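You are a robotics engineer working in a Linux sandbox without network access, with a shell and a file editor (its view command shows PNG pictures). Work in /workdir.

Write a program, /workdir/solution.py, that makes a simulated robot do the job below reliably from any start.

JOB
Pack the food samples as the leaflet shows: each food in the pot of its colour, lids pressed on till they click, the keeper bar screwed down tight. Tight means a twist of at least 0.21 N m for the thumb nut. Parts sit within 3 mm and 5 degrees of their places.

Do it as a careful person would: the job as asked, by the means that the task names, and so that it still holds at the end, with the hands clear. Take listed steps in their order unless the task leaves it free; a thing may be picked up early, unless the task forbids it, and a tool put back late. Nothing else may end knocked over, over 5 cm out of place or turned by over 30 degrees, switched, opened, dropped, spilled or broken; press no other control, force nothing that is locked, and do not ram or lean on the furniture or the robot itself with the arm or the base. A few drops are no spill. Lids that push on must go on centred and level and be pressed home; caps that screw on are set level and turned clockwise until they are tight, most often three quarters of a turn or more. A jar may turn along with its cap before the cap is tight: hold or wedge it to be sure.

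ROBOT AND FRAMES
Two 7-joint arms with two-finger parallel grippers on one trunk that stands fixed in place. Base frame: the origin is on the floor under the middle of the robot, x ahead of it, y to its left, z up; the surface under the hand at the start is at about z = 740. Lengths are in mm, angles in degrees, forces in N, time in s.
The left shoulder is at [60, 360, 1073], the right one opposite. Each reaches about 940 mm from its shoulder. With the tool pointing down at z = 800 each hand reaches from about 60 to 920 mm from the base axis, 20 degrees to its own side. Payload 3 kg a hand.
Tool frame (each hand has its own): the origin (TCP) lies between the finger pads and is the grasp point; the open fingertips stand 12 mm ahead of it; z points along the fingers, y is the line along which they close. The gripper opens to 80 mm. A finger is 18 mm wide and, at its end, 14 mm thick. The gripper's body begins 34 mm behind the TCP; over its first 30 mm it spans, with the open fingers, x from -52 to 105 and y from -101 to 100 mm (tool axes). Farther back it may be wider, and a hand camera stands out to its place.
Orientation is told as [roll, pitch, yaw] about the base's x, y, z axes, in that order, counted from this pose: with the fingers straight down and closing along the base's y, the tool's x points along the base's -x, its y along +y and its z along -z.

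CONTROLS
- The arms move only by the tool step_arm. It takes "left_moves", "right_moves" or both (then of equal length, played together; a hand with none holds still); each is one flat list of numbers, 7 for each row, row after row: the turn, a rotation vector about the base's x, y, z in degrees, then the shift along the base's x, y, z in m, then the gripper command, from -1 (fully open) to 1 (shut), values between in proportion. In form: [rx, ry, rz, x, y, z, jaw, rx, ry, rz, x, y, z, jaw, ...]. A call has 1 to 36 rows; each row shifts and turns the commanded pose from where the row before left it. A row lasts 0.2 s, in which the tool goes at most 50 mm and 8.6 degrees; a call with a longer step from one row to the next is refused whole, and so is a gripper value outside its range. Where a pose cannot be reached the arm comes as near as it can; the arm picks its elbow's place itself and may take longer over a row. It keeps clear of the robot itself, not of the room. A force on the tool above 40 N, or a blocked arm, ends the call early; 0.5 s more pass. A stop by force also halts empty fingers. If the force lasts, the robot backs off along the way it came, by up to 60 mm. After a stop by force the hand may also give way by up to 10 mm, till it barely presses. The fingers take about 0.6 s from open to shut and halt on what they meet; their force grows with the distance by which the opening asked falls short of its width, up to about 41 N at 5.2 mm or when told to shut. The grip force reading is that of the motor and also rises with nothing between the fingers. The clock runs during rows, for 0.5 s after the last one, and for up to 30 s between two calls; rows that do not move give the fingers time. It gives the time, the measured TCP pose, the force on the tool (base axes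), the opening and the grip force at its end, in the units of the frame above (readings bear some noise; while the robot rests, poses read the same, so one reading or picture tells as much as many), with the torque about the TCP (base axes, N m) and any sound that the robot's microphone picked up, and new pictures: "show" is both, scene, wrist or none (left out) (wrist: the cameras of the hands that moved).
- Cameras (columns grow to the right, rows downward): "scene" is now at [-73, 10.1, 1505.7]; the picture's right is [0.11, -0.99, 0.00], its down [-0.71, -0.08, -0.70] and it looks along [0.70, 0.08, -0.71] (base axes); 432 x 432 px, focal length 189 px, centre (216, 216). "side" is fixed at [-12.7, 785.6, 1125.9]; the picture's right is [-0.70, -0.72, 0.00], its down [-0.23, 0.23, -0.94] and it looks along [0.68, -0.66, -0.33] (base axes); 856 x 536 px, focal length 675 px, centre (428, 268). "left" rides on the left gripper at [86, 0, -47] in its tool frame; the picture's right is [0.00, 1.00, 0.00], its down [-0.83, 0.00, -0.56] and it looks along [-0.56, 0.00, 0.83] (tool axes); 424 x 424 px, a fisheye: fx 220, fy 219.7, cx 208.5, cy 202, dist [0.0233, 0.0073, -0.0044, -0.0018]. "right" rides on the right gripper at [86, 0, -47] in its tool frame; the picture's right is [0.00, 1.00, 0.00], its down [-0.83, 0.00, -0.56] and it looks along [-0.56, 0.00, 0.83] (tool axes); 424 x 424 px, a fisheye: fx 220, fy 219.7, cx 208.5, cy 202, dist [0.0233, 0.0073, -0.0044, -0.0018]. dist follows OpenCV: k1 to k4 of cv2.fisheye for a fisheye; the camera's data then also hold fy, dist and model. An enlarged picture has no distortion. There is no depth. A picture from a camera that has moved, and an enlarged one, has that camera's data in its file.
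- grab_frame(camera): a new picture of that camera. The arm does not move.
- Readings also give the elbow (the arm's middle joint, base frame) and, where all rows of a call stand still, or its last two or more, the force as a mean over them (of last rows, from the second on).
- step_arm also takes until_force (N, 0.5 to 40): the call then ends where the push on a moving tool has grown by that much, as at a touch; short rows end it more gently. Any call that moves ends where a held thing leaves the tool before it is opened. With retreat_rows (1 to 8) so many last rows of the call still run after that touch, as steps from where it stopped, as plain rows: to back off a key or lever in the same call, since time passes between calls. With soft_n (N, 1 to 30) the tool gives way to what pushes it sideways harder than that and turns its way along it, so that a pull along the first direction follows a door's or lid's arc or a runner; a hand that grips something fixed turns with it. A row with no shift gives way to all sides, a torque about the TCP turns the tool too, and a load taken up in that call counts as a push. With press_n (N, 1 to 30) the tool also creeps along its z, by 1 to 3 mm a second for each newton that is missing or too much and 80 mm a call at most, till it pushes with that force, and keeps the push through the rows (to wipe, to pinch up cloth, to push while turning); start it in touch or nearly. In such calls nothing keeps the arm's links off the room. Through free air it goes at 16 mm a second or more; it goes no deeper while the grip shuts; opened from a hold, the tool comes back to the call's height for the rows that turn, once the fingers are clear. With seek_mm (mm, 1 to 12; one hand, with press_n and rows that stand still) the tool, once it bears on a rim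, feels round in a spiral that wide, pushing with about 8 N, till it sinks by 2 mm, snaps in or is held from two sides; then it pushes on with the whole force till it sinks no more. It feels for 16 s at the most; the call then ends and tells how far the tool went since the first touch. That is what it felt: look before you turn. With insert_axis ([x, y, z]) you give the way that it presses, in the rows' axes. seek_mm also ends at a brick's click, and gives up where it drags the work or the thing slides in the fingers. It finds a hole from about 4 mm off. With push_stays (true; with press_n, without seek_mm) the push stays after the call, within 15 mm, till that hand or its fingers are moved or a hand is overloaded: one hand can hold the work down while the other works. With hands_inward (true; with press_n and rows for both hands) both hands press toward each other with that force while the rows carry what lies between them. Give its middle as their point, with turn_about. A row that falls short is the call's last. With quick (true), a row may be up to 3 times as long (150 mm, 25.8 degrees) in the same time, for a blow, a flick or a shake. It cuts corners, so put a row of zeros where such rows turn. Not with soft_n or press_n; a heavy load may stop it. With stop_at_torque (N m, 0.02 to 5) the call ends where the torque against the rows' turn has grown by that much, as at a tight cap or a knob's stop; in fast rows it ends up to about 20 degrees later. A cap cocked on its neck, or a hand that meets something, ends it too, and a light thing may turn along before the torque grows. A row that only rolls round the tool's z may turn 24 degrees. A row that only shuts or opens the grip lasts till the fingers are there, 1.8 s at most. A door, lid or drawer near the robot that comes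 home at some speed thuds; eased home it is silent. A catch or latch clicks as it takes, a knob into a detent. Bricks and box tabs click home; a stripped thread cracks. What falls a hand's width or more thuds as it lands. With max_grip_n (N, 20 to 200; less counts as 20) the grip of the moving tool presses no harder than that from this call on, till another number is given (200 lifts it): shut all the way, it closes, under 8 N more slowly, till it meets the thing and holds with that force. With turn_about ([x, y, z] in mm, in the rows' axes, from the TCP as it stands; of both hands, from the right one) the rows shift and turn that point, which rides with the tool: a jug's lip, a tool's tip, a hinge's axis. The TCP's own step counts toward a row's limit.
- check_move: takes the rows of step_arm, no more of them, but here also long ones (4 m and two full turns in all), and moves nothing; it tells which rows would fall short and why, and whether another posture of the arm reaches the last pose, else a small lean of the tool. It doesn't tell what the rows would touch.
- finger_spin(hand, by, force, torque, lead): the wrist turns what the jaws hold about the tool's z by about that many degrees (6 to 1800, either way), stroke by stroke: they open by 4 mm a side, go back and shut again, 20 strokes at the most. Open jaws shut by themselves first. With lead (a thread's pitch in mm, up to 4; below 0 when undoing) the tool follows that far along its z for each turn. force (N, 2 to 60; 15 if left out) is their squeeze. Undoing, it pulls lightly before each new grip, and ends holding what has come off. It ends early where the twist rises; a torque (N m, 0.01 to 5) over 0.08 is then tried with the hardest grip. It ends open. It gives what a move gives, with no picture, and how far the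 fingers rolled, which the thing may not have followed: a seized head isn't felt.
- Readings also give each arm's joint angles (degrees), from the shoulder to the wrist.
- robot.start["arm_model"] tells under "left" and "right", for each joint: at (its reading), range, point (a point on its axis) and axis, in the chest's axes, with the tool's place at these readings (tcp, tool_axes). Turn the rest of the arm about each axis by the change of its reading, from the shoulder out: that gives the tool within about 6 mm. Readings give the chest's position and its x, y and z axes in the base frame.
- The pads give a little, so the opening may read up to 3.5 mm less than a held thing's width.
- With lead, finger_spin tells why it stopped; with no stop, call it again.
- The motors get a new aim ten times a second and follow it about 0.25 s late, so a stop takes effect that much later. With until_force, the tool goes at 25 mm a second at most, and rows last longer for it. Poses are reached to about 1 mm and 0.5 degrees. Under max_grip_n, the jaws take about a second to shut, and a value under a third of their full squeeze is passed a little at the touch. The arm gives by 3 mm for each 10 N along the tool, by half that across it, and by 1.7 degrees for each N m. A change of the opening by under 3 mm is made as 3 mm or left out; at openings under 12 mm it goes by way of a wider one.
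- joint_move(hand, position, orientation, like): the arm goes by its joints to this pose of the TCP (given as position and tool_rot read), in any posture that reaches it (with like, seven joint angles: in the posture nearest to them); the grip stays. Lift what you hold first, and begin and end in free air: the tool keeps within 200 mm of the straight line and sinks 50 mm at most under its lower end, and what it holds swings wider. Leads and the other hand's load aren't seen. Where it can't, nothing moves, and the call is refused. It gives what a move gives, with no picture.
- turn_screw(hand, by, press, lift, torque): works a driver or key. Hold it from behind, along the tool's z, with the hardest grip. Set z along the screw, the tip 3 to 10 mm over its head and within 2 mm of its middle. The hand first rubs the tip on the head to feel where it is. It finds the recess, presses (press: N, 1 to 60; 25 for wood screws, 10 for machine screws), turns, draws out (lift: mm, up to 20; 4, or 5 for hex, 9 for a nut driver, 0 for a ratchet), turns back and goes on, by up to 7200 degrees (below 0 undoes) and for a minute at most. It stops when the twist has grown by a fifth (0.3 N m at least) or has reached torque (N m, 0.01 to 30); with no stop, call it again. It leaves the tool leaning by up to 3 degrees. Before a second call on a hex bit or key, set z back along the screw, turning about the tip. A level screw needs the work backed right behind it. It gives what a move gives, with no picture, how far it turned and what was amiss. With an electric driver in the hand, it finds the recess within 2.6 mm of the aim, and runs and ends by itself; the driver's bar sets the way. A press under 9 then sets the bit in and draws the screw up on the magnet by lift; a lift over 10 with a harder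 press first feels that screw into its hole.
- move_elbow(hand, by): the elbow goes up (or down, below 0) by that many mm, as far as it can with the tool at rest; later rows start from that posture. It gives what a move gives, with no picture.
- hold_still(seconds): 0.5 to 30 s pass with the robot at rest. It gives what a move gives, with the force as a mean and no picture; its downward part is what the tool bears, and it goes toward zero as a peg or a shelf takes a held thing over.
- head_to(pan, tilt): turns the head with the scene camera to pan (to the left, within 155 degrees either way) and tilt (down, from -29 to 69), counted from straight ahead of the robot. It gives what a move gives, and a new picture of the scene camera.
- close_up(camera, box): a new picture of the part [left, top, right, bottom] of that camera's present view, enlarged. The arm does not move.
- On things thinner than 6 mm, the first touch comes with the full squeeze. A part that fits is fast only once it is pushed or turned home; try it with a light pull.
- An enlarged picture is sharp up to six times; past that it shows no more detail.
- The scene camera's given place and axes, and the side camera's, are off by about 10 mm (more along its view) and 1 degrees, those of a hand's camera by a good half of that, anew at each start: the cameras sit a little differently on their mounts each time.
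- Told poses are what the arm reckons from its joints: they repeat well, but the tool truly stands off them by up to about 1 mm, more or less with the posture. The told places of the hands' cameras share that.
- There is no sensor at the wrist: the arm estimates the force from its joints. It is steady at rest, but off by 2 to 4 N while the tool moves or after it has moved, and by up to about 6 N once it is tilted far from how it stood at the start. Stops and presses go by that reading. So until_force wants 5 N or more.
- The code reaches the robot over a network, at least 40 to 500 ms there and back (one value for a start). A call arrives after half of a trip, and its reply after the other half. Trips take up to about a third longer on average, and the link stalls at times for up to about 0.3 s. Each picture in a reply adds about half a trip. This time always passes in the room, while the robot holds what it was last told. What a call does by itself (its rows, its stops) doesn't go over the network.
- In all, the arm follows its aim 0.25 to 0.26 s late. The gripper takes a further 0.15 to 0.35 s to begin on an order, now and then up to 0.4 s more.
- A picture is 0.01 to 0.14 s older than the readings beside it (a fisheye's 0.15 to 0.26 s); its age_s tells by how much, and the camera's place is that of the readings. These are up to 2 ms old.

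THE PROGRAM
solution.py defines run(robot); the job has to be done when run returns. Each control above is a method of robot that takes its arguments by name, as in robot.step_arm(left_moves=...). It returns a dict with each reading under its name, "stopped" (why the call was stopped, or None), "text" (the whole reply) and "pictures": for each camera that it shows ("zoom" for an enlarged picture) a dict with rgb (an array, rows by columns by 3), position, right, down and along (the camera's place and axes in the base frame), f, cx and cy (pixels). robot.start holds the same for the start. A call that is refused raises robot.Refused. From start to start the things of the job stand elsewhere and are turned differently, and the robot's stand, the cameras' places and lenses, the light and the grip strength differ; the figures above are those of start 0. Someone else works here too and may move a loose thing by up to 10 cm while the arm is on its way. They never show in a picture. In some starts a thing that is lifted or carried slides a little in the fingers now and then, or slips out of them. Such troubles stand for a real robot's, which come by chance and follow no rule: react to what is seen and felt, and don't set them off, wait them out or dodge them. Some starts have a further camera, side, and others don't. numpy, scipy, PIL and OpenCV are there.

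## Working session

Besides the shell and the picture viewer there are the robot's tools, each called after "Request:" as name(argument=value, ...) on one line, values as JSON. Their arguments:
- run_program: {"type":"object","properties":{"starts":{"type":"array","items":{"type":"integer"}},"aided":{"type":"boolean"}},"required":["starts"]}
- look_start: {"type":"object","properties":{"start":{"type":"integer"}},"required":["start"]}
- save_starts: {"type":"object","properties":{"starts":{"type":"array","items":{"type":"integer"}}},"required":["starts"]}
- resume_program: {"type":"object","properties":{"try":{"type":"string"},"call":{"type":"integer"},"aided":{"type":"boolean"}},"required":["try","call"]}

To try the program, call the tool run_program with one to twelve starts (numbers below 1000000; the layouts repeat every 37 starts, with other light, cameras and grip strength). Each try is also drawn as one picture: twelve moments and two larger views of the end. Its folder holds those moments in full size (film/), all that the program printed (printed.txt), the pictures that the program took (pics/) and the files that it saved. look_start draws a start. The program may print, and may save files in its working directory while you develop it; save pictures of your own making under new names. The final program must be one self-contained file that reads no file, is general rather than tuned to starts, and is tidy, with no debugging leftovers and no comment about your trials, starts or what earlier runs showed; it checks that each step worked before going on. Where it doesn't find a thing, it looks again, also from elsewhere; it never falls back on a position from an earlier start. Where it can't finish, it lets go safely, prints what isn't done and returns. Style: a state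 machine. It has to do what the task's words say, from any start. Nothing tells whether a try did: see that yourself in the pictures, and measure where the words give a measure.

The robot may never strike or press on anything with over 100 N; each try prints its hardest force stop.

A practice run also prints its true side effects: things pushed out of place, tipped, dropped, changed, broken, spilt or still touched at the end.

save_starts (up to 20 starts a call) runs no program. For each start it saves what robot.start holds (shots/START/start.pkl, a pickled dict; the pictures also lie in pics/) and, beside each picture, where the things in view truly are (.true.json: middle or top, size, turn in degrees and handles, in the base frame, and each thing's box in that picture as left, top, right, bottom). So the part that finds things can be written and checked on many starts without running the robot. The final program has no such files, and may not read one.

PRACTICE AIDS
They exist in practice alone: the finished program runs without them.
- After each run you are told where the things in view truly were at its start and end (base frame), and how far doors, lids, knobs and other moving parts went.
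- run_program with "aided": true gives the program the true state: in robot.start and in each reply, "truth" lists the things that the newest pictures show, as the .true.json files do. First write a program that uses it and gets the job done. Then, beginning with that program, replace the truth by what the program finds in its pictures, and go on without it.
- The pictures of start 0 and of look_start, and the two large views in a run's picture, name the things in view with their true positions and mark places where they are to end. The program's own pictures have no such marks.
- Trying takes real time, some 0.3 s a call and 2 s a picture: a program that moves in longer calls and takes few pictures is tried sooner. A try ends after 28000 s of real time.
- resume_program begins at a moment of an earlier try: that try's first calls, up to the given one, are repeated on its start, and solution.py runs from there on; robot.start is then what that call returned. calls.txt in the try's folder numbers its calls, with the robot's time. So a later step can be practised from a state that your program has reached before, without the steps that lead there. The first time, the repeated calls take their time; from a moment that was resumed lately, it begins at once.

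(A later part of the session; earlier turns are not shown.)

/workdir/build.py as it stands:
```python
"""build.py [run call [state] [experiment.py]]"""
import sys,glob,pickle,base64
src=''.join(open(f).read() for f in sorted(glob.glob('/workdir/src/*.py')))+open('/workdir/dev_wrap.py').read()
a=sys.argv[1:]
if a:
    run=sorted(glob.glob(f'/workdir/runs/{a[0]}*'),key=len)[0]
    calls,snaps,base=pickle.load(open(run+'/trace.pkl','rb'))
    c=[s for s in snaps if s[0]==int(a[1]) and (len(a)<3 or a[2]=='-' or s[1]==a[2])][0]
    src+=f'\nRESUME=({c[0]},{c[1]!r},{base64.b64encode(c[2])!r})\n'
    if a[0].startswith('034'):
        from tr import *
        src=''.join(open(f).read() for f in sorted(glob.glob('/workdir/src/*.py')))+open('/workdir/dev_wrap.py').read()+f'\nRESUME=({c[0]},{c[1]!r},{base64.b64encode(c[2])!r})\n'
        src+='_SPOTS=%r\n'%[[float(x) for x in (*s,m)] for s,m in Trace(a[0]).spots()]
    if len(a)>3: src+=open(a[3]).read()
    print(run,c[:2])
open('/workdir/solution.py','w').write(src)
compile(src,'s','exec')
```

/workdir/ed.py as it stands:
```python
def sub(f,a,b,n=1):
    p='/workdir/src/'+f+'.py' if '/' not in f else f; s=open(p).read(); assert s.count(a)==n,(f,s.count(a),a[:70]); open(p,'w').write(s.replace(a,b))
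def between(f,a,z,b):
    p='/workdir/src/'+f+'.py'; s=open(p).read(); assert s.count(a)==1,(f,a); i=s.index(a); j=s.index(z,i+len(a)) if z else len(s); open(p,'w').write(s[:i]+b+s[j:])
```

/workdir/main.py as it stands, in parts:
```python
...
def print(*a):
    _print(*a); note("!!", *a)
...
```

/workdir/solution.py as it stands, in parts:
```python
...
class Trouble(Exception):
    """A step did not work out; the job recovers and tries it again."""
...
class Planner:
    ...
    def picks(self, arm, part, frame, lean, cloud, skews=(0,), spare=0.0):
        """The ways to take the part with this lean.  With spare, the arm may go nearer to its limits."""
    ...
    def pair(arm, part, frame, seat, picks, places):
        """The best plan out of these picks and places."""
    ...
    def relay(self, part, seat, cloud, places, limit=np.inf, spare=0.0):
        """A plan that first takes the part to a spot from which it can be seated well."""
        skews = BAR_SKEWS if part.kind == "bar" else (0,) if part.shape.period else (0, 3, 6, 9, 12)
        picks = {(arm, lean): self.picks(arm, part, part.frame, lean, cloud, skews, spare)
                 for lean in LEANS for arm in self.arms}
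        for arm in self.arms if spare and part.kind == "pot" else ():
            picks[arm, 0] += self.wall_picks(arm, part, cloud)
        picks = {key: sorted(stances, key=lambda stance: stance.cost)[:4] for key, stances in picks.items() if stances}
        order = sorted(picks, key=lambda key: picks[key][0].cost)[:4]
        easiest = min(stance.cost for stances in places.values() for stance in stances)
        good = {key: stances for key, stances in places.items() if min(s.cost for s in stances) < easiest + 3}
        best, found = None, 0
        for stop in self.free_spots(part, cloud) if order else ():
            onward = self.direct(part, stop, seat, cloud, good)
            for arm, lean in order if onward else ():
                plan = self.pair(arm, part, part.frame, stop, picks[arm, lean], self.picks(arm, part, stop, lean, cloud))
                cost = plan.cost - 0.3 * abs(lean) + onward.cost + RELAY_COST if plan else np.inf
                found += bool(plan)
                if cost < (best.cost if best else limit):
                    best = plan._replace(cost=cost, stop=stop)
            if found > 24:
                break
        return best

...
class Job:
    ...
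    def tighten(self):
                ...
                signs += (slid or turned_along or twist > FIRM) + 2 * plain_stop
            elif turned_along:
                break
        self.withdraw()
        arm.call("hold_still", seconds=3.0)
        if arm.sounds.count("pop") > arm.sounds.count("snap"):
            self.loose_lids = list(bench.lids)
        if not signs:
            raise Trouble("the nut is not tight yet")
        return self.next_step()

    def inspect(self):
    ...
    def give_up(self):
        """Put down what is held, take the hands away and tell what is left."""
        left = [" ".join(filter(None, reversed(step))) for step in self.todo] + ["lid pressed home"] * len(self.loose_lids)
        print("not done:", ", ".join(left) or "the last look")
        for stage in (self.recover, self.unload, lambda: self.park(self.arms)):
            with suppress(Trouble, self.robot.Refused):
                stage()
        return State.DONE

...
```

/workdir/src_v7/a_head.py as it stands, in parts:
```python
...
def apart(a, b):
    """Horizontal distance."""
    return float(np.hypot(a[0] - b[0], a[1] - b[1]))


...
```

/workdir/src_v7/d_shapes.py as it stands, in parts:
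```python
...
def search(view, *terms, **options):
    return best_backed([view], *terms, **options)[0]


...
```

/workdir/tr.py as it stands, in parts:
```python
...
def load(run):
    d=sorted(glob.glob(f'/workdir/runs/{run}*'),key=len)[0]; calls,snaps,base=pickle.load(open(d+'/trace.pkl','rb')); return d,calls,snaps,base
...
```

```bash
cd /workdir; cat > e2.py <<'E'
from ed import *
sub('f_plan','''                plan = self.pair(arm, part, part.frame, stop, picks[arm, lean], self.picks(arm, part, stop, lean, cloud))
''','''                landings = self.picks(arm, part, stop, lean, cloud)
                plan = self.pair(arm, part, part.frame, stop, picks[arm, lean], landings)
''')
sub('g_job','''        left = [" ".join(filter(None, reversed(step))) for step in self.todo] + ["lid pressed home"] * len(self.loose_lids)
''','''        left = [" ".join(filter(None, reversed(step))) for step in self.todo]
        left += ["lid pressed home"] * len(self.loose_lids)
''')
sub('g_job','''            raise Trouble("the nut is not tight yet")
''','''            raise Trouble("the nut is not tight yet")
        print(f"the thumb nut is tight at {tightest:.2f} N m")
''')
E
python3 e2.py; python3 final.py; cp solution.py final_v1.py; md5sum solution.py
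```

```text
2116 lines
b96798f5b361ad01016d8ff1c5130666  solution.py
```

Request:
run_program(starts=[182,183,184,185,186,187,188,189,190,191,192,193])

```text
start 182: the program ran to its end; ended at 1145 s after 626 calls; force stops 0; side effects: none; picture: runs/061_start182/film.png
truly, at the start (base frame, mm): sample carrier middle [665.0, 167.0, 782.0], turned 75.0 degrees; white sample pot middle [707.0, 539.0, 762.0], turned -70.0 degrees; rice ball middle [504.0, -221.0, 756.0], turned -88.0 degrees; brown sample pot middle [843.0, 433.0, 762.0], turned -44.0 degrees; chicken bite middle [588.0, -165.0, 755.0], turned -74.0 degrees; orange sample pot middle [846.0, 629.0, 762.0], turned -176.0 degrees; carrot round middle [534.0, -80.0, 755.0], turned -102.0 degrees; yellow sample pot middle [691.0, 401.0, 762.0], turned 61.0 degrees; small corn round middle [519.0, -150.0, 754.0], turned -95.0 degrees; green sample pot middle [464.0, 557.0, 762.0], turned -25.0 degrees; chayote cube middle [603.0, -94.0, 755.0], turned -81.0 degrees; red sample pot middle [599.0, 682.0, 762.0], turned 154.0 degrees; watermelon cube middle [573.0, -235.0, 755.0], turned -67.0 degrees; keeper bar middle [755.0, -132.0, 757.0], turned -76.0 degrees; pot lid middle [460.0, 465.0, 747.0], turned -29.0 degrees; pot lid middle [489.0, 249.0, 747.0], turned -76.0 degrees
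truly, at the end (base frame, mm): sample carrier middle [664.0, 162.0, 782.0], turned 75.0 degrees; white sample pot middle [599.0, 95.0, 769.0], turned -70.0 degrees; rice ball middle [594.0, 94.0, 763.0], turned -84.0 degrees; brown sample pot middle [620.0, 174.0, 769.0], turned -58.0 degrees; chicken bite middle [619.0, 175.0, 762.0], turned -103.0 degrees; orange sample pot middle [642.0, 253.0, 770.0], turned 164.0 degrees; carrot round middle [644.0, 253.0, 762.0], turned -90.0 degrees; yellow sample pot middle [686.0, 70.0, 770.0], turned 17.0 degrees; small corn round middle [685.0, 71.0, 762.0], turned -89.0 degrees; green sample pot middle [708.0, 150.0, 770.0], turned -21.0 degrees; chayote cube middle [707.0, 149.0, 762.0], turned -105.0 degrees; red sample pot middle [730.0, 228.0, 769.0], turned 133.0 degrees; watermelon cube middle [727.0, 230.0, 762.0], turned -106.0 degrees; keeper bar middle [664.0, 162.0, 801.0], turned -106.0 degrees; pot lid middle [730.0, 228.0, 790.0], turned -30.0 degrees; pot lid middle [642.0, 253.0, 790.0], turned -76.0 degrees
the thumb nut is tight at 0.41 N m

start 183: the program ran to its end; ended at 1312 s after 659 calls; force stops 0; side effects: none; picture: runs/061_start183/film.png
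truly, at the start (base frame, mm): sample carrier middle [731.0, 81.0, 782.0], turned -86.0 degrees; white sample pot middle [685.0, 373.0, 762.0], turned 15.0 degrees; rice ball middle [615.0, -276.0, 756.0], turned -81.0 degrees; brown sample pot middle [755.0, 274.0, 762.0], turned -83.0 degrees; chicken bite middle [691.0, -210.0, 755.0], turned -67.0 degrees; orange sample pot middle [800.0, 472.0, 762.0], turned 175.0 degrees; carrot round middle [627.0, -132.0, 755.0], turned -95.0 degrees; yellow sample pot middle [672.0, 276.0, 762.0], turned 97.0 degrees; small corn round middle [621.0, -204.0, 754.0], turned -88.0 degrees; green sample pot middle [892.0, 442.0, 762.0], turned 76.0 degrees; chayote cube middle [697.0, -138.0, 755.0], turned -74.0 degrees; red sample pot middle [796.0, 384.0, 762.0], turned -151.0 degrees; watermelon cube middle [684.0, -282.0, 755.0], turned -60.0 degrees; keeper bar middle [850.0, -238.0, 757.0], turned -90.0 degrees; pot lid middle [556.0, 473.0, 747.0], turned -1.0 degrees; pot lid middle [599.0, 587.0, 747.0], turned 147.0 degrees
truly, at the end (base frame, mm): sample carrier middle [732.0, 79.0, 782.0], turned -86.0 degrees; white sample pot middle [771.0, 164.0, 770.0], turned 49.0 degrees; rice ball middle [767.0, 167.0, 764.0], turned -52.0 degrees; brown sample pot middle [777.0, 82.0, 769.0], turned -83.0 degrees; chicken bite middle [780.0, 83.0, 762.0], turned -72.0 degrees; orange sample pot middle [783.0, 1.0, 769.0], turned 167.0 degrees; carrot round middle [783.0, 1.0, 762.0], turned -89.0 degrees; yellow sample pot middle [680.0, 157.0, 770.0], turned 100.0 degrees; small corn round middle [680.0, 158.0, 762.0], turned -69.0 degrees; green sample pot middle [685.0, 75.0, 770.0], turned -79.0 degrees; chayote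 cube middle [683.0, 76.0, 762.0], turned -85.0 degrees; red sample pot middle [693.0, -7.0, 769.0], turned -147.0 degrees; watermelon cube middle [692.0, -6.0, 762.0], turned -87.0 degrees; keeper bar middle [731.0, 79.0, 801.0], turned -86.0 degrees; pot lid middle [693.0, -7.0, 789.0], turned -7.0 degrees; pot lid middle [680.0, 157.0, 790.0], turned 136.0 degrees
the thumb nut is tight at 0.40 N m

start 184: the program ran to its end; ended at 1311 s after 664 calls; force stops 0; side effects: none; picture: runs/061_start184/film.png
truly, at the start (base frame, mm): sample carrier middle [566.0, 164.0, 782.0], turned -93.0 degrees; white sample pot middle [706.0, 484.0, 762.0], turned 31.0 degrees; rice ball middle [480.0, -219.0, 756.0], turned -68.0 degrees; brown sample pot middle [421.0, 471.0, 762.0], turned 75.0 degrees; chicken bite middle [539.0, -138.0, 755.0], turned -54.0 degrees; orange sample pot middle [831.0, 606.0, 762.0], turned -71.0 degrees; carrot round middle [459.0, -77.0, 755.0], turned -82.0 degrees; yellow sample pot middle [717.0, 368.0, 762.0], turned 43.0 degrees; small corn round middle [469.0, -148.0, 754.0], turned -75.0 degrees; green sample pot middle [523.0, 489.0, 762.0], turned 152.0 degrees; chayote cube middle [528.0, -66.0, 755.0], turned -61.0 degrees; red sample pot middle [794.0, 508.0, 762.0], turned 154.0 degrees; watermelon cube middle [549.0, -209.0, 755.0], turned -47.0 degrees; keeper bar middle [718.0, -122.0, 757.0], turned -95.0 degrees; pot lid middle [668.0, 590.0, 747.0], turned 105.0 degrees; pot lid middle [610.0, 400.0, 747.0], turned 5.0 degrees
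truly, at the end (base frame, mm): sample carrier middle [565.0, 162.0, 782.0], turned -94.0 degrees; white sample pot middle [616.0, 241.0, 769.0], turned 40.0 degrees; rice ball middle [611.0, 241.0, 763.0], turned -73.0 degrees; brown sample pot middle [610.0, 159.0, 769.0], turned 71.0 degrees; chicken bite middle [608.0, 160.0, 762.0], turned -78.0 degrees; orange sample pot middle [605.0, 79.0, 769.0], turned -95.0 degrees; carrot round middle [603.0, 77.0, 762.0], turned -84.0 degrees; yellow sample pot middle [525.0, 248.0, 769.0], turned 22.0 degrees; small corn round middle [525.0, 248.0, 761.0], turned -75.0 degrees; green sample pot middle [518.0, 165.0, 770.0], turned 141.0 degrees; chayote cube middle [518.0, 165.0, 762.0], turned -2.0 degrees; red sample pot middle [513.0, 83.0, 770.0], turned 166.0 degrees; watermelon cube middle [512.0, 83.0, 763.0], turned -3.0 degrees; keeper bar middle [565.0, 161.0, 801.0], turned -94.0 degrees; pot lid middle [519.0, 165.0, 790.0], turned 68.0 degrees; pot lid middle [616.0, 241.0, 789.0], turned 30.0 degrees
approach: the rice is not where it was
the thumb nut is tight at 0.36 N m

start 185: the program ran to its end; ended at 1168 s after 601 calls; force stops 0; side effects: none; picture: runs/061_start185/film.png
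truly, at the start (base frame, mm): sample carrier middle [675.0, 7.0, 782.0], turned -89.0 degrees; white sample pot middle [735.0, 320.0, 762.0], turned -91.0 degrees; rice ball middle [517.0, -347.0, 756.0], turned -81.0 degrees; brown sample pot middle [652.0, 252.0, 762.0], turned -66.0 degrees; chicken bite middle [592.0, -281.0, 755.0], turned -67.0 degrees; orange sample pot middle [766.0, 449.0, 762.0], turned -122.0 degrees; carrot round middle [529.0, -203.0, 755.0], turned -95.0 degrees; yellow sample pot middle [750.0, 193.0, 762.0], turned 139.0 degrees; small corn round middle [523.0, -275.0, 754.0], turned -88.0 degrees; green sample pot middle [563.0, 433.0, 762.0], turned -75.0 degrees; chayote cube middle [598.0, -209.0, 755.0], turned -74.0 degrees; red sample pot middle [672.0, 392.0, 762.0], turned -73.0 degrees; watermelon cube middle [587.0, -353.0, 755.0], turned -60.0 degrees; keeper bar middle [714.0, -291.0, 757.0], turned -79.0 degrees; pot lid middle [467.0, 489.0, 747.0], turned 43.0 degrees; pot lid middle [533.0, 349.0, 747.0], turned -71.0 degrees
truly, at the end (base frame, mm): sample carrier middle [674.0, 4.0, 782.0], turned -89.0 degrees; white sample pot middle [719.0, 86.0, 769.0], turned -61.0 degrees; rice ball middle [714.0, 84.0, 763.0], turned -46.0 degrees; brown sample pot middle [720.0, 4.0, 769.0], turned -70.0 degrees; chicken bite middle [720.0, 4.0, 762.0], turned -94.0 degrees; orange sample pot middle [721.0, -78.0, 770.0], turned -122.0 degrees; carrot round middle [721.0, -79.0, 762.0], turned -86.0 degrees; yellow sample pot middle [628.0, 86.0, 770.0], turned 142.0 degrees; small corn round middle [628.0, 85.0, 762.0], turned -86.0 degrees; green sample pot middle [628.0, 2.0, 770.0], turned 125.0 degrees; chayote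 cube middle [627.0, 3.0, 762.0], turned -92.0 degrees; red sample pot middle [629.0, -78.0, 770.0], turned -74.0 degrees; watermelon cube middle [628.0, -79.0, 763.0], turned -90.0 degrees; keeper bar middle [675.0, 3.0, 801.0], turned -89.0 degrees; pot lid middle [628.0, 86.0, 790.0], turned 28.0 degrees; pot lid middle [629.0, 2.0, 790.0], turned -90.0 degrees
the thumb nut is tight at 0.32 N m

start 186: the program ran to its end; ended at 1300 s after 738 calls; force stops 0; side effects: none; picture: runs/061_start186/film.png
truly, at the start (base frame, mm): sample carrier middle [771.0, 69.0, 782.0], turned -92.0 degrees; white sample pot middle [792.0, 422.0, 762.0], turned 133.0 degrees; rice ball middle [592.0, -320.0, 756.0], turned -72.0 degrees; brown sample pot middle [574.0, 200.0, 762.0], turned -14.0 degrees; chicken bite middle [657.0, -243.0, 755.0], turned -58.0 degrees; orange sample pot middle [904.0, 464.0, 762.0], turned -111.0 degrees; carrot round middle [582.0, -176.0, 755.0], turned -86.0 degrees; yellow sample pot middle [915.0, 281.0, 762.0], turned 106.0 degrees; small corn round middle [587.0, -248.0, 754.0], turned -79.0 degrees; green sample pot middle [676.0, 496.0, 762.0], turned 120.0 degrees; chayote cube middle [652.0, -171.0, 755.0], turned -65.0 degrees; red sample pot middle [619.0, 12.0, 762.0], turned -145.0 degrees; watermelon cube middle [662.0, -315.0, 755.0], turned -51.0 degrees; keeper bar middle [816.0, -201.0, 757.0], turned -105.0 degrees; pot lid middle [635.0, 289.0, 747.0], turned -109.0 degrees; pot lid middle [732.0, 265.0, 747.0], turned -163.0 degrees
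truly, at the end (base frame, mm): sample carrier middle [771.0, 67.0, 782.0], turned -92.0 degrees; white sample pot middle [820.0, 146.0, 770.0], turned 160.0 degrees; rice ball middle [817.0, 148.0, 764.0], turned -132.0 degrees; brown sample pot middle [817.0, 64.0, 770.0], turned -20.0 degrees; chicken bite middle [819.0, 64.0, 763.0], turned 1.0 degrees; orange sample pot middle [813.0, -18.0, 770.0], turned -119.0 degrees; carrot round middle [813.0, -21.0, 762.0], turned -103.0 degrees; yellow sample pot middle [730.0, 152.0, 770.0], turned 78.0 degrees; small corn round middle [729.0, 152.0, 762.0], turned -78.0 degrees; green sample pot middle [726.0, 70.0, 769.0], turned 96.0 degrees; chayote cube middle [725.0, 72.0, 762.0], turned -3.0 degrees; red sample pot middle [722.0, -13.0, 769.0], turned -148.0 degrees; watermelon cube middle [720.0, -12.0, 762.0], turned -93.0 degrees; keeper bar middle [772.0, 67.0, 801.0], turned -94.0 degrees; pot lid middle [817.0, 64.0, 790.0], turned -116.0 degrees; pot lid middle [820.0, 146.0, 790.0], turned -135.0 degrees
grasp: the lid is not where it was
the thumb nut is tight at 0.42 N m

start 187: the program ran to its end; ended at 1252 s after 639 calls; force stops 0; side effects: none; picture: runs/061_start187/film.png
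truly, at the start (base frame, mm): sample carrier middle [624.0, 102.0, 782.0], turned -91.0 degrees; white sample pot middle [731.0, 303.0, 762.0], turned 9.0 degrees; rice ball middle [512.0, -239.0, 756.0], turned -80.0 degrees; brown sample pot middle [650.0, 273.0, 762.0], turned -86.0 degrees; chicken bite middle [587.0, -172.0, 755.0], turned -66.0 degrees; orange sample pot middle [915.0, 421.0, 762.0], turned 87.0 degrees; carrot round middle [523.0, -95.0, 755.0], turned -94.0 degrees; yellow sample pot middle [703.0, 460.0, 762.0], turned -14.0 degrees; small corn round middle [518.0, -167.0, 754.0], turned -87.0 degrees; green sample pot middle [670.0, 604.0, 762.0], turned -176.0 degrees; chayote cube middle [593.0, -100.0, 755.0], turned -73.0 degrees; red sample pot middle [730.0, 380.0, 762.0], turned -96.0 degrees; watermelon cube middle [582.0, -244.0, 755.0], turned -59.0 degrees; keeper bar middle [719.0, -154.0, 757.0], turned -84.0 degrees; pot lid middle [480.0, 496.0, 747.0], turned -111.0 degrees; pot lid middle [466.0, 328.0, 747.0], turned -88.0 degrees
truly, at the end (base frame, mm): sample carrier middle [625.0, 100.0, 782.0], turned -91.0 degrees; white sample pot middle [672.0, 181.0, 769.0], turned -27.0 degrees; rice ball middle [669.0, 183.0, 763.0], turned -91.0 degrees; brown sample pot middle [671.0, 100.0, 770.0], turned -17.0 degrees; chicken bite middle [673.0, 99.0, 763.0], turned -79.0 degrees; orange sample pot middle [670.0, 18.0, 770.0], turned 66.0 degrees; carrot round middle [670.0, 17.0, 762.0], turned -100.0 degrees; yellow sample pot middle [582.0, 182.0, 769.0], turned -15.0 degrees; small corn round middle [582.0, 182.0, 761.0], turned -78.0 degrees; green sample pot middle [580.0, 100.0, 769.0], turned 23.0 degrees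; chayote cube middle [579.0, 100.0, 762.0], turned -2.0 degrees; red sample pot middle [579.0, 18.0, 770.0], turned -80.0 degrees; watermelon cube middle [579.0, 18.0, 763.0], turned -88.0 degrees; keeper bar middle [626.0, 101.0, 801.0], turned -91.0 degrees; pot lid middle [582.0, 182.0, 789.0], turned -128.0 degrees; pot lid middle [672.0, 181.0, 790.0], turned -58.0 degrees
the thumb nut is tight at 0.37 N m

start 188: the program ran to its end; ended at 1370 s after 689 calls; force stops 0; side effects: none; picture: runs/061_start188/film.png
truly, at the start (base frame, mm): sample carrier middle [703.0, 127.0, 782.0], turned -85.0 degrees; white sample pot middle [895.0, 534.0, 762.0], turned -75.0 degrees; rice ball middle [571.0, -280.0, 756.0], turned -77.0 degrees; brown sample pot middle [607.0, 519.0, 762.0], turned 85.0 degrees; chicken bite middle [642.0, -209.0, 755.0], turned -63.0 degrees; orange sample pot middle [757.0, 573.0, 762.0], turned 118.0 degrees; carrot round middle [573.0, -136.0, 755.0], turned -91.0 degrees; yellow sample pot middle [732.0, 352.0, 762.0], turned -87.0 degrees; small corn round middle [572.0, -208.0, 754.0], turned -84.0 degrees; green sample pot middle [940.0, 427.0, 762.0], turned 139.0 degrees; chayote cube middle [643.0, -137.0, 755.0], turned -70.0 degrees; red sample pot middle [743.0, 436.0, 762.0], turned 39.0 degrees; watermelon cube middle [641.0, -281.0, 755.0], turned -56.0 degrees; keeper bar middle [827.0, -145.0, 757.0], turned -81.0 degrees; pot lid middle [524.0, 598.0, 747.0], turned -149.0 degrees; pot lid middle [503.0, 432.0, 747.0], turned -161.0 degrees
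truly, at the end (base frame, mm): sample carrier middle [704.0, 129.0, 782.0], turned -84.0 degrees; white sample pot middle [741.0, 215.0, 769.0], turned -127.0 degrees; rice ball middle [739.0, 216.0, 763.0], turned -79.0 degrees; brown sample pot middle [750.0, 134.0, 769.0], turned 87.0 degrees; chicken bite middle [749.0, 133.0, 762.0], turned -22.0 degrees; orange sample pot middle [758.0, 51.0, 769.0], turned 111.0 degrees; carrot round middle [755.0, 51.0, 762.0], turned -85.0 degrees; yellow sample pot middle [650.0, 206.0, 769.0], turned -82.0 degrees; small corn round middle [651.0, 205.0, 761.0], turned -84.0 degrees; green sample pot middle [658.0, 125.0, 769.0], turned 90.0 degrees; chayote cube middle [656.0, 124.0, 762.0], turned -79.0 degrees; red sample pot middle [668.0, 42.0, 770.0], turned 16.0 degrees; watermelon cube middle [667.0, 43.0, 763.0], turned -83.0 degrees; keeper bar middle [705.0, 130.0, 801.0], turned -84.0 degrees; pot lid middle [650.0, 206.0, 790.0], turned -158.0 degrees; pot lid middle [658.0, 125.0, 790.0], turned 175.0 degrees
grasp: the white pot is not where it was
approach: the green pot is not where it was
the thumb nut is tight at 0.32 N m

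start 189: the program ran to its end; ended at 1169 s after 624 calls; force stops 0; side effects: none; picture: runs/061_start189/film.png
truly, at the start (base frame, mm): sample carrier middle [664.0, -43.0, 782.0], turned -89.0 degrees; white sample pot middle [779.0, 413.0, 762.0], turned -158.0 degrees; rice ball middle [531.0, -413.0, 756.0], turned -74.0 degrees; brown sample pot middle [705.0, 218.0, 762.0], turned -54.0 degrees; chicken bite middle [598.0, -339.0, 755.0], turned -60.0 degrees; orange sample pot middle [618.0, 238.0, 762.0], turned 178.0 degrees; carrot round middle [527.0, -268.0, 755.0], turned -88.0 degrees; yellow sample pot middle [546.0, 159.0, 762.0], turned -22.0 degrees; small corn round middle [529.0, -340.0, 754.0], turned -81.0 degrees; green sample pot middle [628.0, 319.0, 762.0], turned -10.0 degrees; chayote cube middle [597.0, -266.0, 755.0], turned -67.0 degrees; red sample pot middle [881.0, 235.0, 762.0], turned 70.0 degrees; watermelon cube middle [601.0, -410.0, 755.0], turned -53.0 degrees; keeper bar middle [702.0, -312.0, 757.0], turned -85.0 degrees; pot lid middle [430.0, 431.0, 747.0], turned -50.0 degrees; pot lid middle [674.0, 498.0, 747.0], turned 114.0 degrees
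truly, at the end (base frame, mm): sample carrier middle [664.0, -45.0, 782.0], turned -89.0 degrees; white sample pot middle [708.0, 37.0, 770.0], turned -129.0 degrees; rice ball middle [707.0, 31.0, 764.0], turned -86.0 degrees; brown sample pot middle [709.0, -45.0, 770.0], turned -56.0 degrees; chicken bite middle [705.0, -45.0, 762.0], turned -91.0 degrees; orange sample pot middle [711.0, -127.0, 771.0], turned -166.0 degrees; carrot round middle [715.0, -132.0, 763.0], turned -112.0 degrees; yellow sample pot middle [616.0, 35.0, 769.0], turned 13.0 degrees; small corn round middle [614.0, 33.0, 761.0], turned -72.0 degrees; green sample pot middle [618.0, -47.0, 770.0], turned -169.0 degrees; chayote cube middle [617.0, -46.0, 762.0], turned 2.0 degrees; red sample pot middle [619.0, -128.0, 770.0], turned 118.0 degrees; watermelon cube middle [614.0, -131.0, 763.0], turned -70.0 degrees; keeper bar middle [664.0, -46.0, 801.0], turned -89.0 degrees; pot lid middle [618.0, -47.0, 790.0], turned -69.0 degrees; pot lid middle [617.0, 35.0, 789.0], turned 99.0 degrees
grasp: the lid is not where it was
the thumb nut is tight at 0.41 N m

start 190: the program ran to its end; ended at 1215 s after 629 calls; force stops 0; side effects: none; picture: runs/061_start190/film.png
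truly, at the start (base frame, mm): sample carrier middle [733.0, 21.0, 782.0], turned 0.0 degrees; white sample pot middle [728.0, 259.0, 762.0], turned -21.0 degrees; rice ball middle [535.0, -298.0, 756.0], turned -86.0 degrees; brown sample pot middle [814.0, 390.0, 762.0], turned -160.0 degrees; chicken bite middle [617.0, -240.0, 755.0], turned -72.0 degrees; orange sample pot middle [759.0, 559.0, 762.0], turned -67.0 degrees; carrot round middle [562.0, -156.0, 755.0], turned -100.0 degrees; yellow sample pot middle [827.0, 238.0, 762.0], turned -169.0 degrees; small corn round middle [549.0, -227.0, 754.0], turned -93.0 degrees; green sample pot middle [866.0, 506.0, 762.0], turned 30.0 degrees; chayote cube middle [630.0, -169.0, 755.0], turned -79.0 degrees; red sample pot middle [641.0, 264.0, 762.0], turned -88.0 degrees; watermelon cube middle [604.0, -310.0, 755.0], turned -65.0 degrees; keeper bar middle [771.0, -221.0, 757.0], turned -108.0 degrees; pot lid middle [660.0, 347.0, 747.0], turned -22.0 degrees; pot lid middle [511.0, 417.0, 747.0], turned -79.0 degrees
truly, at the end (base frame, mm): sample carrier middle [733.0, 19.0, 782.0], turned 0.0 degrees; white sample pot middle [652.0, 64.0, 770.0], turned -26.0 degrees; rice ball middle [649.0, 64.0, 764.0], turned -87.0 degrees; brown sample pot middle [734.0, 65.0, 770.0], turned -89.0 degrees; chicken bite middle [733.0, 63.0, 763.0], turned -7.0 degrees; orange sample pot middle [815.0, 65.0, 770.0], turned -67.0 degrees; carrot round middle [816.0, 65.0, 762.0], turned -83.0 degrees; yellow sample pot middle [652.0, -27.0, 769.0], turned -178.0 degrees; small corn round middle [651.0, -27.0, 761.0], turned -93.0 degrees; green sample pot middle [734.0, -27.0, 769.0], turned 85.0 degrees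; chayote cube middle [734.0, -29.0, 762.0], turned 2.0 degrees; red sample pot middle [816.0, -26.0, 769.0], turned -87.0 degrees; watermelon cube middle [814.0, -26.0, 762.0], turned -89.0 degrees; keeper bar middle [734.0, 19.0, 801.0], turned -180.0 degrees; pot lid middle [652.0, 64.0, 790.0], turned -21.0 degrees; pot lid middle [734.0, -27.0, 789.0], turned -73.0 degrees
the thumb nut is tight at 0.48 N m

start 191: the program ran to its end; ended at 1214 s after 650 calls; force stops 0; side effects: none; picture: runs/061_start191/film.png
truly, at the start (base frame, mm): sample carrier middle [577.0, 44.0, 782.0], turned 90.0 degrees; white sample pot middle [733.0, 417.0, 762.0], turned -14.0 degrees; rice ball middle [470.0, -339.0, 756.0], turned -81.0 degrees; brown sample pot middle [627.0, 234.0, 762.0], turned 134.0 degrees; chicken bite middle [546.0, -273.0, 755.0], turned -67.0 degrees; orange sample pot middle [416.0, 368.0, 762.0], turned 137.0 degrees; carrot round middle [482.0, -195.0, 755.0], turned -95.0 degrees; yellow sample pot middle [764.0, 256.0, 762.0], turned 102.0 degrees; small corn round middle [476.0, -267.0, 754.0], turned -88.0 degrees; green sample pot middle [674.0, 335.0, 762.0], turned -3.0 degrees; chayote cube middle [552.0, -201.0, 755.0], turned -74.0 degrees; red sample pot middle [581.0, 322.0, 762.0], turned 55.0 degrees; watermelon cube middle [540.0, -345.0, 755.0], turned -60.0 degrees; keeper bar middle [662.0, -256.0, 757.0], turned -94.0 degrees; pot lid middle [465.0, 537.0, 747.0], turned 8.0 degrees; pot lid middle [408.0, 154.0, 747.0], turned -4.0 degrees
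truly, at the end (base frame, mm): sample carrier middle [577.0, 46.0, 782.0], turned 90.0 degrees; white sample pot middle [531.0, -37.0, 769.0], turned -19.0 degrees; rice ball middle [526.0, -38.0, 763.0], turned -76.0 degrees; brown sample pot middle [531.0, 47.0, 769.0], turned 5.0 degrees; chicken bite middle [530.0, 47.0, 762.0], turned -90.0 degrees; orange sample pot middle [532.0, 129.0, 769.0], turned 137.0 degrees; carrot round middle [534.0, 130.0, 762.0], turned -90.0 degrees; yellow sample pot middle [622.0, -37.0, 770.0], turned 102.0 degrees; small corn round middle [622.0, -38.0, 762.0], turned -83.0 degrees; green sample pot middle [623.0, 46.0, 770.0], turned -23.0 degrees; chayote cube middle [621.0, 45.0, 762.0], turned -1.0 degrees; red sample pot middle [623.0, 128.0, 770.0], turned 56.0 degrees; watermelon cube middle [623.0, 128.0, 763.0], turned -91.0 degrees; keeper bar middle [577.0, 45.0, 801.0], turned -91.0 degrees; pot lid middle [622.0, -37.0, 790.0], turned -7.0 degrees; pot lid middle [531.0, -37.0, 789.0], turned 3.0 degrees
carry: the left hand has lost what it held
the thumb nut is tight at 0.42 N m

start 192: the program ran to its end; ended at 1075 s after 606 calls; force stops 0; side effects: none; picture: runs/061_start192/film.png
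truly, at the start (base frame, mm): sample carrier middle [594.0, 112.0, 782.0], turned -98.0 degrees; white sample pot middle [806.0, 472.0, 762.0], turned 102.0 degrees; rice ball middle [429.0, -262.0, 756.0], turned -82.0 degrees; brown sample pot middle [637.0, 300.0, 762.0], turned 177.0 degrees; chicken bite middle [506.0, -198.0, 755.0], turned -68.0 degrees; orange sample pot middle [798.0, 356.0, 762.0], turned -160.0 degrees; carrot round middle [444.0, -119.0, 755.0], turned -96.0 degrees; yellow sample pot middle [485.0, 352.0, 762.0], turned 53.0 degrees; small corn round middle [436.0, -190.0, 754.0], turned -89.0 degrees; green sample pot middle [476.0, 456.0, 762.0], turned 108.0 degrees; chayote cube middle [513.0, -126.0, 755.0], turned -75.0 degrees; red sample pot middle [757.0, 565.0, 762.0], turned -69.0 degrees; watermelon cube middle [498.0, -269.0, 755.0], turned -61.0 degrees; keeper bar middle [639.0, -202.0, 757.0], turned -96.0 degrees; pot lid middle [475.0, 576.0, 747.0], turned -166.0 degrees; pot lid middle [424.0, 99.0, 747.0], turned -136.0 degrees
truly, at the end (base frame, mm): sample carrier middle [594.0, 112.0, 782.0], turned -98.0 degrees; white sample pot middle [650.0, 186.0, 769.0], turned 103.0 degrees; rice ball middle [645.0, 186.0, 763.0], turned -89.0 degrees; brown sample pot middle [639.0, 106.0, 769.0], turned 179.0 degrees; chicken bite middle [638.0, 106.0, 762.0], turned -86.0 degrees; orange sample pot middle [629.0, 25.0, 769.0], turned -154.0 degrees; carrot round middle [629.0, 26.0, 762.0], turned -81.0 degrees; yellow sample pot middle [559.0, 199.0, 769.0], turned 29.0 degrees; small corn round middle [559.0, 198.0, 761.0], turned -92.0 degrees; green sample pot middle [549.0, 118.0, 769.0], turned 106.0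 degrees; chayote cube middle [548.0, 118.0, 762.0], turned -7.0 degrees; red sample pot middle [538.0, 36.0, 769.0], turned -91.0 degrees; watermelon cube middle [535.0, 36.0, 762.0], turned -98.0 degrees; keeper bar middle [595.0, 105.0, 828.0], turned -98.0 degrees; pot lid middle [559.0, 199.0, 790.0], turned 141.0 degrees; pot lid middle [629.0, 25.0, 790.0], turned -134.0 degrees
grasp: the right hand has lost what it held
carry: the right hand has lost what it held
the keeper bar is nowhere to be seen
not done: bar, nut

start 193: the program ran to its end; ended at 1220 s after 664 calls; force stops 0; side effects: none; picture: runs/061_start193/film.png
truly, at the start (base frame, mm): sample carrier middle [663.0, -7.0, 782.0], turned -92.0 degrees; white sample pot middle [798.0, 379.0, 762.0], turned -176.0 degrees; rice ball middle [582.0, -359.0, 756.0], turned -72.0 degrees; brown sample pot middle [532.0, 185.0, 762.0], turned -6.0 degrees; chicken bite middle [647.0, -282.0, 755.0], turned -58.0 degrees; orange sample pot middle [711.0, 197.0, 762.0], turned 159.0 degrees; carrot round middle [573.0, -215.0, 755.0], turned -86.0 degrees; yellow sample pot middle [512.0, 26.0, 762.0], turned -64.0 degrees; small corn round middle [578.0, -287.0, 754.0], turned -79.0 degrees; green sample pot middle [840.0, 294.0, 762.0], turned -5.0 degrees; chayote cube middle [643.0, -210.0, 755.0], turned -65.0 degrees; red sample pot middle [724.0, 285.0, 762.0], turned -137.0 degrees; watermelon cube middle [652.0, -354.0, 755.0], turned -51.0 degrees; keeper bar middle [837.0, -264.0, 757.0], turned -84.0 degrees; pot lid middle [534.0, 309.0, 747.0], turned -35.0 degrees; pot lid middle [557.0, 459.0, 747.0], turned 73.0 degrees
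truly, at the end (base frame, mm): sample carrier middle [663.0, -8.0, 782.0], turned -92.0 degrees; white sample pot middle [711.0, 72.0, 769.0], turned -149.0 degrees; rice ball middle [706.0, 73.0, 763.0], turned -64.0 degrees; brown sample pot middle [709.0, -9.0, 769.0], turned 3.0 degrees; chicken bite middle [708.0, -9.0, 762.0], turned -93.0 degrees; orange sample pot middle [705.0, -90.0, 769.0], turned 159.0 degrees; carrot round middle [698.0, -91.0, 762.0], turned -91.0 degrees; yellow sample pot middle [620.0, 76.0, 770.0], turned -30.0 degrees; small corn round middle [620.0, 75.0, 762.0], turned -66.0 degrees; green sample pot middle [617.0, -6.0, 770.0], turned -167.0 degrees; chayote cube middle [617.0, -11.0, 762.0], turned -2.0 degrees; red sample pot middle [614.0, -87.0, 770.0], turned -140.0 degrees; watermelon cube middle [610.0, -87.0, 763.0], turned -94.0 degrees; keeper bar middle [663.0, -7.0, 801.0], turned -92.0 degrees; pot lid middle [711.0, 72.0, 789.0], turned -6.0 degrees; pot lid middle [620.0, 76.0, 790.0], turned 54.0 degrees
grasp: the lid is not where it was
the thumb nut is tight at 0.40 N m
```

View /workdir/runs/061_start192/film.png

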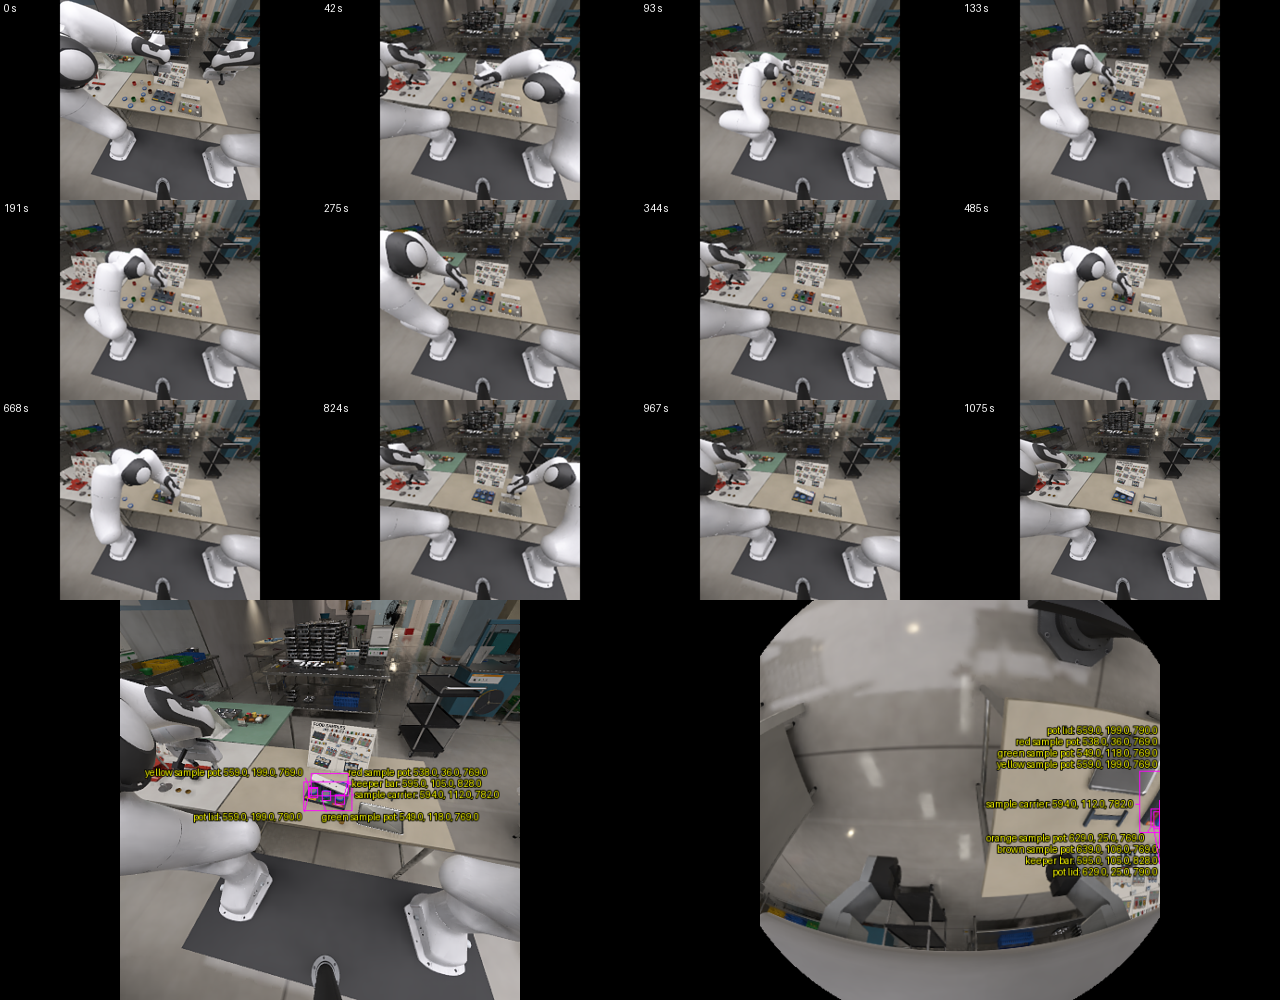

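```bash
cd /workdir; ls runs/061_start192 runs/061_start192/film; ls runs/061_start192/pics | wc -l; grep -n "left the tool" runs/061_start192/calls.txt | cut -c1-250; sed -n 470,500p runs/061_start192/calls.txt | cut -c1-150; cat dev_wrap.py
```

```text
runs/061_start192:
calls.txt
film
film.png
pics
printed.txt
solution.py

runs/061_start192/film:
00_0s.png
01_42s.png
02_93s.png
03_133s.png
04_191s.png
05_275s.png
06_344s.png
07_485s.png
08_668s.png
09_824s.png
10_967s.png
11_1075s.png
332
470 786.4 s step_arm
471 788.1 s step_arm
472 789.0 s step_arm
473 790.3 s step_arm
474 791.5 s step_arm
475 793.1 s hold_still
476 794.3 s step_arm
477 795.5 s step_arm
478 796.8 s step_arm
479 799.4 s step_arm
480 800.4 s step_arm
481 802.6 s step_arm
482 803.5 s step_arm
483 806.9 s step_arm
484 807.9 s step_arm
485 815.4 s step_arm
486 816.4 s step_arm
487 820.5 s step_arm
488 821.5 s step_arm
489 822.5 s step_arm
490 824.1 s step_arm
491 826.0 s step_arm
492 826.9 s step_arm
493 828.4 s step_arm
494 829.8 s step_arm
495 832.2 s step_arm
496 833.7 s hold_still
497 834.9 s step_arm
498 836.1 s step_arm
499 837.4 s step_arm
500 839.4 s step_arm


# ======== development wrapper
import pickle, io, base64, time, traceback
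np.set_printoptions(suppress=True, linewidth=220, precision=2)
_LOG, _SNAP, _CALLS = [], [], []
_SHAPES = {"POT": POT, "LID": LID, "NUT": NUT, "BAR": BAR, **{k: v[1] for k, v in FOODS.items()}}
def _fmt(v):
    if isinstance(v, Pose): return f"<{v.p.round(0)} y{v.yaw:.0f} l{v.lean:.0f}>"
    if isinstance(v, (float, np.floating)): return f"{v:.2f}"
    return str(v)
def note(*a): _LOG.append(f"   [{len(_CALLS)+_BASE[0]}] " + " ".join(map(_fmt, a)))
_BASE = [0]
_print = print
def print(*a):
    _print(*a); note("!!", *a)
class _Proxy:
    def __init__(s, r): s.r, s.start, s.Refused = r, r.start, r.Refused
    def __getattr__(s, n):
        def f(**k):
            rep = getattr(s.r, n)(**k)
            _CALLS.append((n, k, {a: ({c: {x: y for x, y in p.items() if x != "rgb"} for c, p in b.items()} if a == "pictures" else b) for a, b in rep.items()}))
            extra = [l for l in rep["text"].splitlines() if "heard" in l or "reach" in l]
            if rep["stopped"] or extra: note("<<", n, rep["stopped"], *extra)
            return rep
        return f
class _P(pickle.Pickler):
    def persistent_id(s, o):
        if isinstance(o, _Proxy): return "robot"
        if isinstance(o, Shape): return next(k for k, v in _SHAPES.items() if v is o)  # forms only
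        if isinstance(o, View): return "view"
        if isinstance(o, dict) and "text" in o and "stopped" in o or isinstance(o, dict) and "arm_model" in o: return "reply"
        if isinstance(o, type) and o.__name__ in ("Job","Arm","Bench","Planner","Part","Frame","Pose","Lens","Plan","Step","State","Fit") : return "cls " + o.__name__
def restore(blob, robot):
    class U(pickle.Unpickler):
        def persistent_load(s, k):
            if k.startswith("cls "): return globals()[k[4:]]
            return {"robot": robot, "view": None, "reply": robot.start, **_SHAPES}[k]
    job = U(io.BytesIO(blob)).load()
    for p in job.bench.parts:
        if "shape" in vars(p): p.form = vars(p).pop("shape"); p.colour = vars(p).pop("tint").replace("inside ", ""); p.pitch = 0
    if "stand" not in vars(job.bench): job.bench.stand = None; job.planner.failed = []
    class R: start = {**_MODEL, **(robot.start or {})}; Refused = robot.Refused
    if robot.start:
        R.start["arm_model"] = _MODEL["arm_model"]
        fresh = Job(R)
        for new, old in [(fresh, job), (fresh.bench, job.bench), (fresh.planner, job.planner), *zip(fresh.arms, job.arms)]:
            for k, v in vars(new).items():
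                if k not in vars(old) or k == "roll_range": setattr(old, k, v)
    if not vars(job.bench).get("spots") and "_SPOTS" in globals(): job.bench.spots = [(np.array(s[:3]), s[3]) for s in _SPOTS]
    if "shoulders" not in vars(job.bench): job.bench.shoulders = [a.shoulder for a in job.arms]
    return job
_enter = Job.enter
def _traced(self, state):
    b = io.BytesIO(); _P(b).dump(self); _SNAP.append((len(_CALLS) + _BASE[0], state.name, b.getvalue()))
    _LOG.append(f"[{len(_CALLS)+_BASE[0]}] {state.name} {tuple(self.todo[0]) if self.todo and state.name in ('CHOOSE',) else ''} t={_CALLS[-1][2]['time'] if _CALLS else 0:.0f}")
    return _enter(self, state)
Job.enter = _traced
RESUME = None
_MODEL = {'arm_model': {'left': {'at': [11.53, 13.68, 4.18, 106.82, -1.13, 59.46, 16.17], 'range': [[-164.0, 164.0], [-99.0, 99.0], [-164.0, 164.0], [6.0, 174.0], [-164.0, 164.0], [-33.0, 179.0], [-209.0, 119.0]], 'point': [[60.0, 360.0, 0.0], [60.0, 360.0, 0.0], [133.2, 345.1, 307.0], [210.3, 323.2, 287.6], [568.9, 220.9, 164.0], [568.9, 220.9, 164.0], [653.5, 196.3, 57.2]], 'axis': [[0.0, 0.0, -1.0], [0.1999, 0.9798, 0.0], [-0.2317, 0.0473, -0.9716], [0.2688, 0.963, -0.0173], [-0.8279, 0.2402, 0.5069], [0.2784, 0.9605, -0.0003], [-0.0012, 0.0006, 1.0]], 'slides': [False, False, False, False, False, False, False], 'tcp': [653.6, 196.3, -42.8], 'tool_axes': [[-1.0, 0.0, -0.0012], [0.0, 1.0, -0.0006], [0.0012, -0.0006, -1.0]]}, 'right': {'at': [-1.08, -8.04, 0.59, 129.79, 0.08, 58.26, -0.53], 'range': [[-164.0, 164.0], [-99.0, 99.0], [-164.0, 164.0], [6.0, 174.0], [-164.0, 164.0], [-33.0, 179.0], [-209.0, 119.0]], 'point': [[60.0, -360.0, 0.0], [60.0, -360.0, 0.0], [15.8, -359.2, 312.9], [97.5, -359.9, 324.4], [467.4, -363.3, 192.5], [467.4, -363.3, 192.5], [555.4, -364.2, 85.5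]], 'axis': [[0.0, 0.0, 1.0], [0.0189, 0.9998, 0.0], [-0.1399, 0.0026, 0.9902], [0.0088, 1.0, -0.0014], [0.8503, -0.0082, -0.5262], [0.0095, 1.0, -0.0002], [-0.0001, -0.0002, -1.0]], 'slides': [False, False, False, False, False, False, False], 'tcp': [555.4, -364.2, -14.5], 'tool_axes': [[-1.0, 0.0003, 0.0001], [0.0003, 1.0, -0.0002], [-0.0001, -0.0002, -1.0]]}}}
def run(robot):
    robot = _Proxy(robot)
    try:
        if RESUME:
            _BASE[0] = RESUME[0]; job = restore(base64.b64decode(RESUME[2]), robot)
            globals().get("experiment", lambda j, s: j.run(s))(job, State[RESUME[1]])
        else: Job(robot).run()
    except Exception:
        _print(traceback.format_exc()[-700:]); _LOG.append(traceback.format_exc())
    finally:
        open("log.txt", "w").write("\n".join(_LOG) + "\n")
        pickle.dump((_CALLS, _SNAP, _BASE[0]), open("trace.pkl", "wb"))
```

```bash
cd /workdir; python3 build.py; cat > t63.py <<'E'
from tr import *
import re
for d in sorted(glob.glob('runs/0[3-5]*')):
    if not os.path.exists(d+'/trace.pkl'): continue
    calls,snaps,base=pickle.load(open(d+'/trace.pkl','rb'))
    if base: continue
    plan=None
    for l in open(d+'/log.txt'):
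        m=re.search(r'\] plan ([a-z ]+?) (?:\d+ )?(left|right) \S+ <\[(.*?)\].*?<\[(.*?)\]',l)
        if m: plan=m
        m=re.search(r'\[(\d+)\] !! (\w+): (.*(lost what|slipped).*)',l)
        if m:
            n=int(m[1]); r=calls[n-1][2]; p=np.array(r[plan[2]+'_position']); a,b=[np.array(plan[k].split(),float) for k in (3,4)]
            print(d[5:],n,m[2],plan[1],'from pick',round(apart(p,a)),'to seat',round(apart(p,b)),'up',round(p[2]-a[2]),(r['stopped'] or '')[:18])
E
python3 t63.py
```

```text
034_start38 317 carry watermelon from pick 308 to seat 3 up 96 
034_start39 132 grasp red pot from pick 1 to seat 390 up 100 stopped in row 4 (
034_start39 335 carry watermelon from pick 263 to seat 2 up 97 
034_start39 538 carry lid from pick 264 to seat 138 up 100 stopped in row 7 (
034_start40 282 carry watermelon from pick 321 to seat 2 up 97 
034_start45 252 carry watermelon from pick 269 to seat 1 up 97 
034_start47 400 carry lid from pick 210 to seat 127 up 99 stopped in row 6 (
034_start50 260 carry rice from pick 508 to seat 3 up 96 
034_start50 354 carry watermelon from pick 289 to seat 2 up 95 
034_start61 228 carry chicken from pick 96 to seat 4 up 96 
034_start61 333 carry watermelon from pick 330 to seat 1 up 96 
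034_start64 49 grasp orange pot from pick 1 to seat 417 up 100 stopped in row 4 (
034_start72 252 carry rice from pick 469 to seat 2 up 96 
034_start72 294 carry rice from pick 127 to seat 3 up 96 
034_start72 395 carry chayote from pick 216 to seat 3 up 95 
040_start32 121 grasp red pot from pick 1 to seat 381 up 100 stopped in row 4 (
040_start82 70 grasp brown pot from pick 1 to seat 262 up 100 stopped in row 4 (
040_start82 158 grasp green pot from pick 2 to seat 374 up 100 stopped in row 4 (
045_start109 136 grasp green pot from pick 1 to seat 95 up 100 stopped in row 4 (
045_start79 70 grasp brown pot from pick 1 to seat 332 up 101 stopped in row 4 (
045_start81 74 grasp brown pot from pick 1 to seat 194 up 100 stopped in row 4 (
045_start81 140 carry red pot from pick 148 to seat 425 up 100 stopped in row 4 (
045_start81 454 carry lid from pick 175 to seat 205 up 100 stopped in row 5 (
045_start98 177 carry yellow pot from pick 109 to seat 201 up 100 stopped in row 3 (
045_start98 515 carry lid from pick 162 to seat 236 up 100 stopped in row 5 (
045_start98 1132 carry lid from pick 6 to seat 362 up 101 stopped in row 12 
053_start157 49 carry orange pot from pick 108 to seat 184 up 100 stopped in row 3 (
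053_start157 537 grasp thumb nut from pick 1 to seat 193 up 100 stopped in row 4 (
053_start159 69 grasp brown pot from pick 2 to seat 219 up 100 stopped in row 4 (
053_start159 139 grasp red pot from pick 1 to seat 454 up 98 stopped in row 4 (
053_start162 47 grasp orange pot from pick 2 to seat 563 up 100 stopped in row 4 (
053_start162 511 grasp lid from pick 2 to seat 437 up 13 stopped in row 3 (
053_start167 98 grasp white pot from pick 0 to seat 405 up 100 stopped in row 4 (
053_start167 121 grasp white pot from pick 3 to seat 131 up 101 stopped in row 4 (
059_start170 489 carry keeper bar from pick 11 to seat 341 up 87 stopped in row 1 (
059_start173 434 carry lid from pick 264 to seat 138 up 100 stopped in row 7 (
059_start174 217 grasp yellow pot from pick 1 to seat 430 up 101 stopped in row 4 (
059_start176 48 grasp orange pot from pick 1 to seat 382 up 100 stopped in row 4 (
059_start176 507 grasp lid from pick 1 to seat 537 up 100 stopped in row 4 (
```

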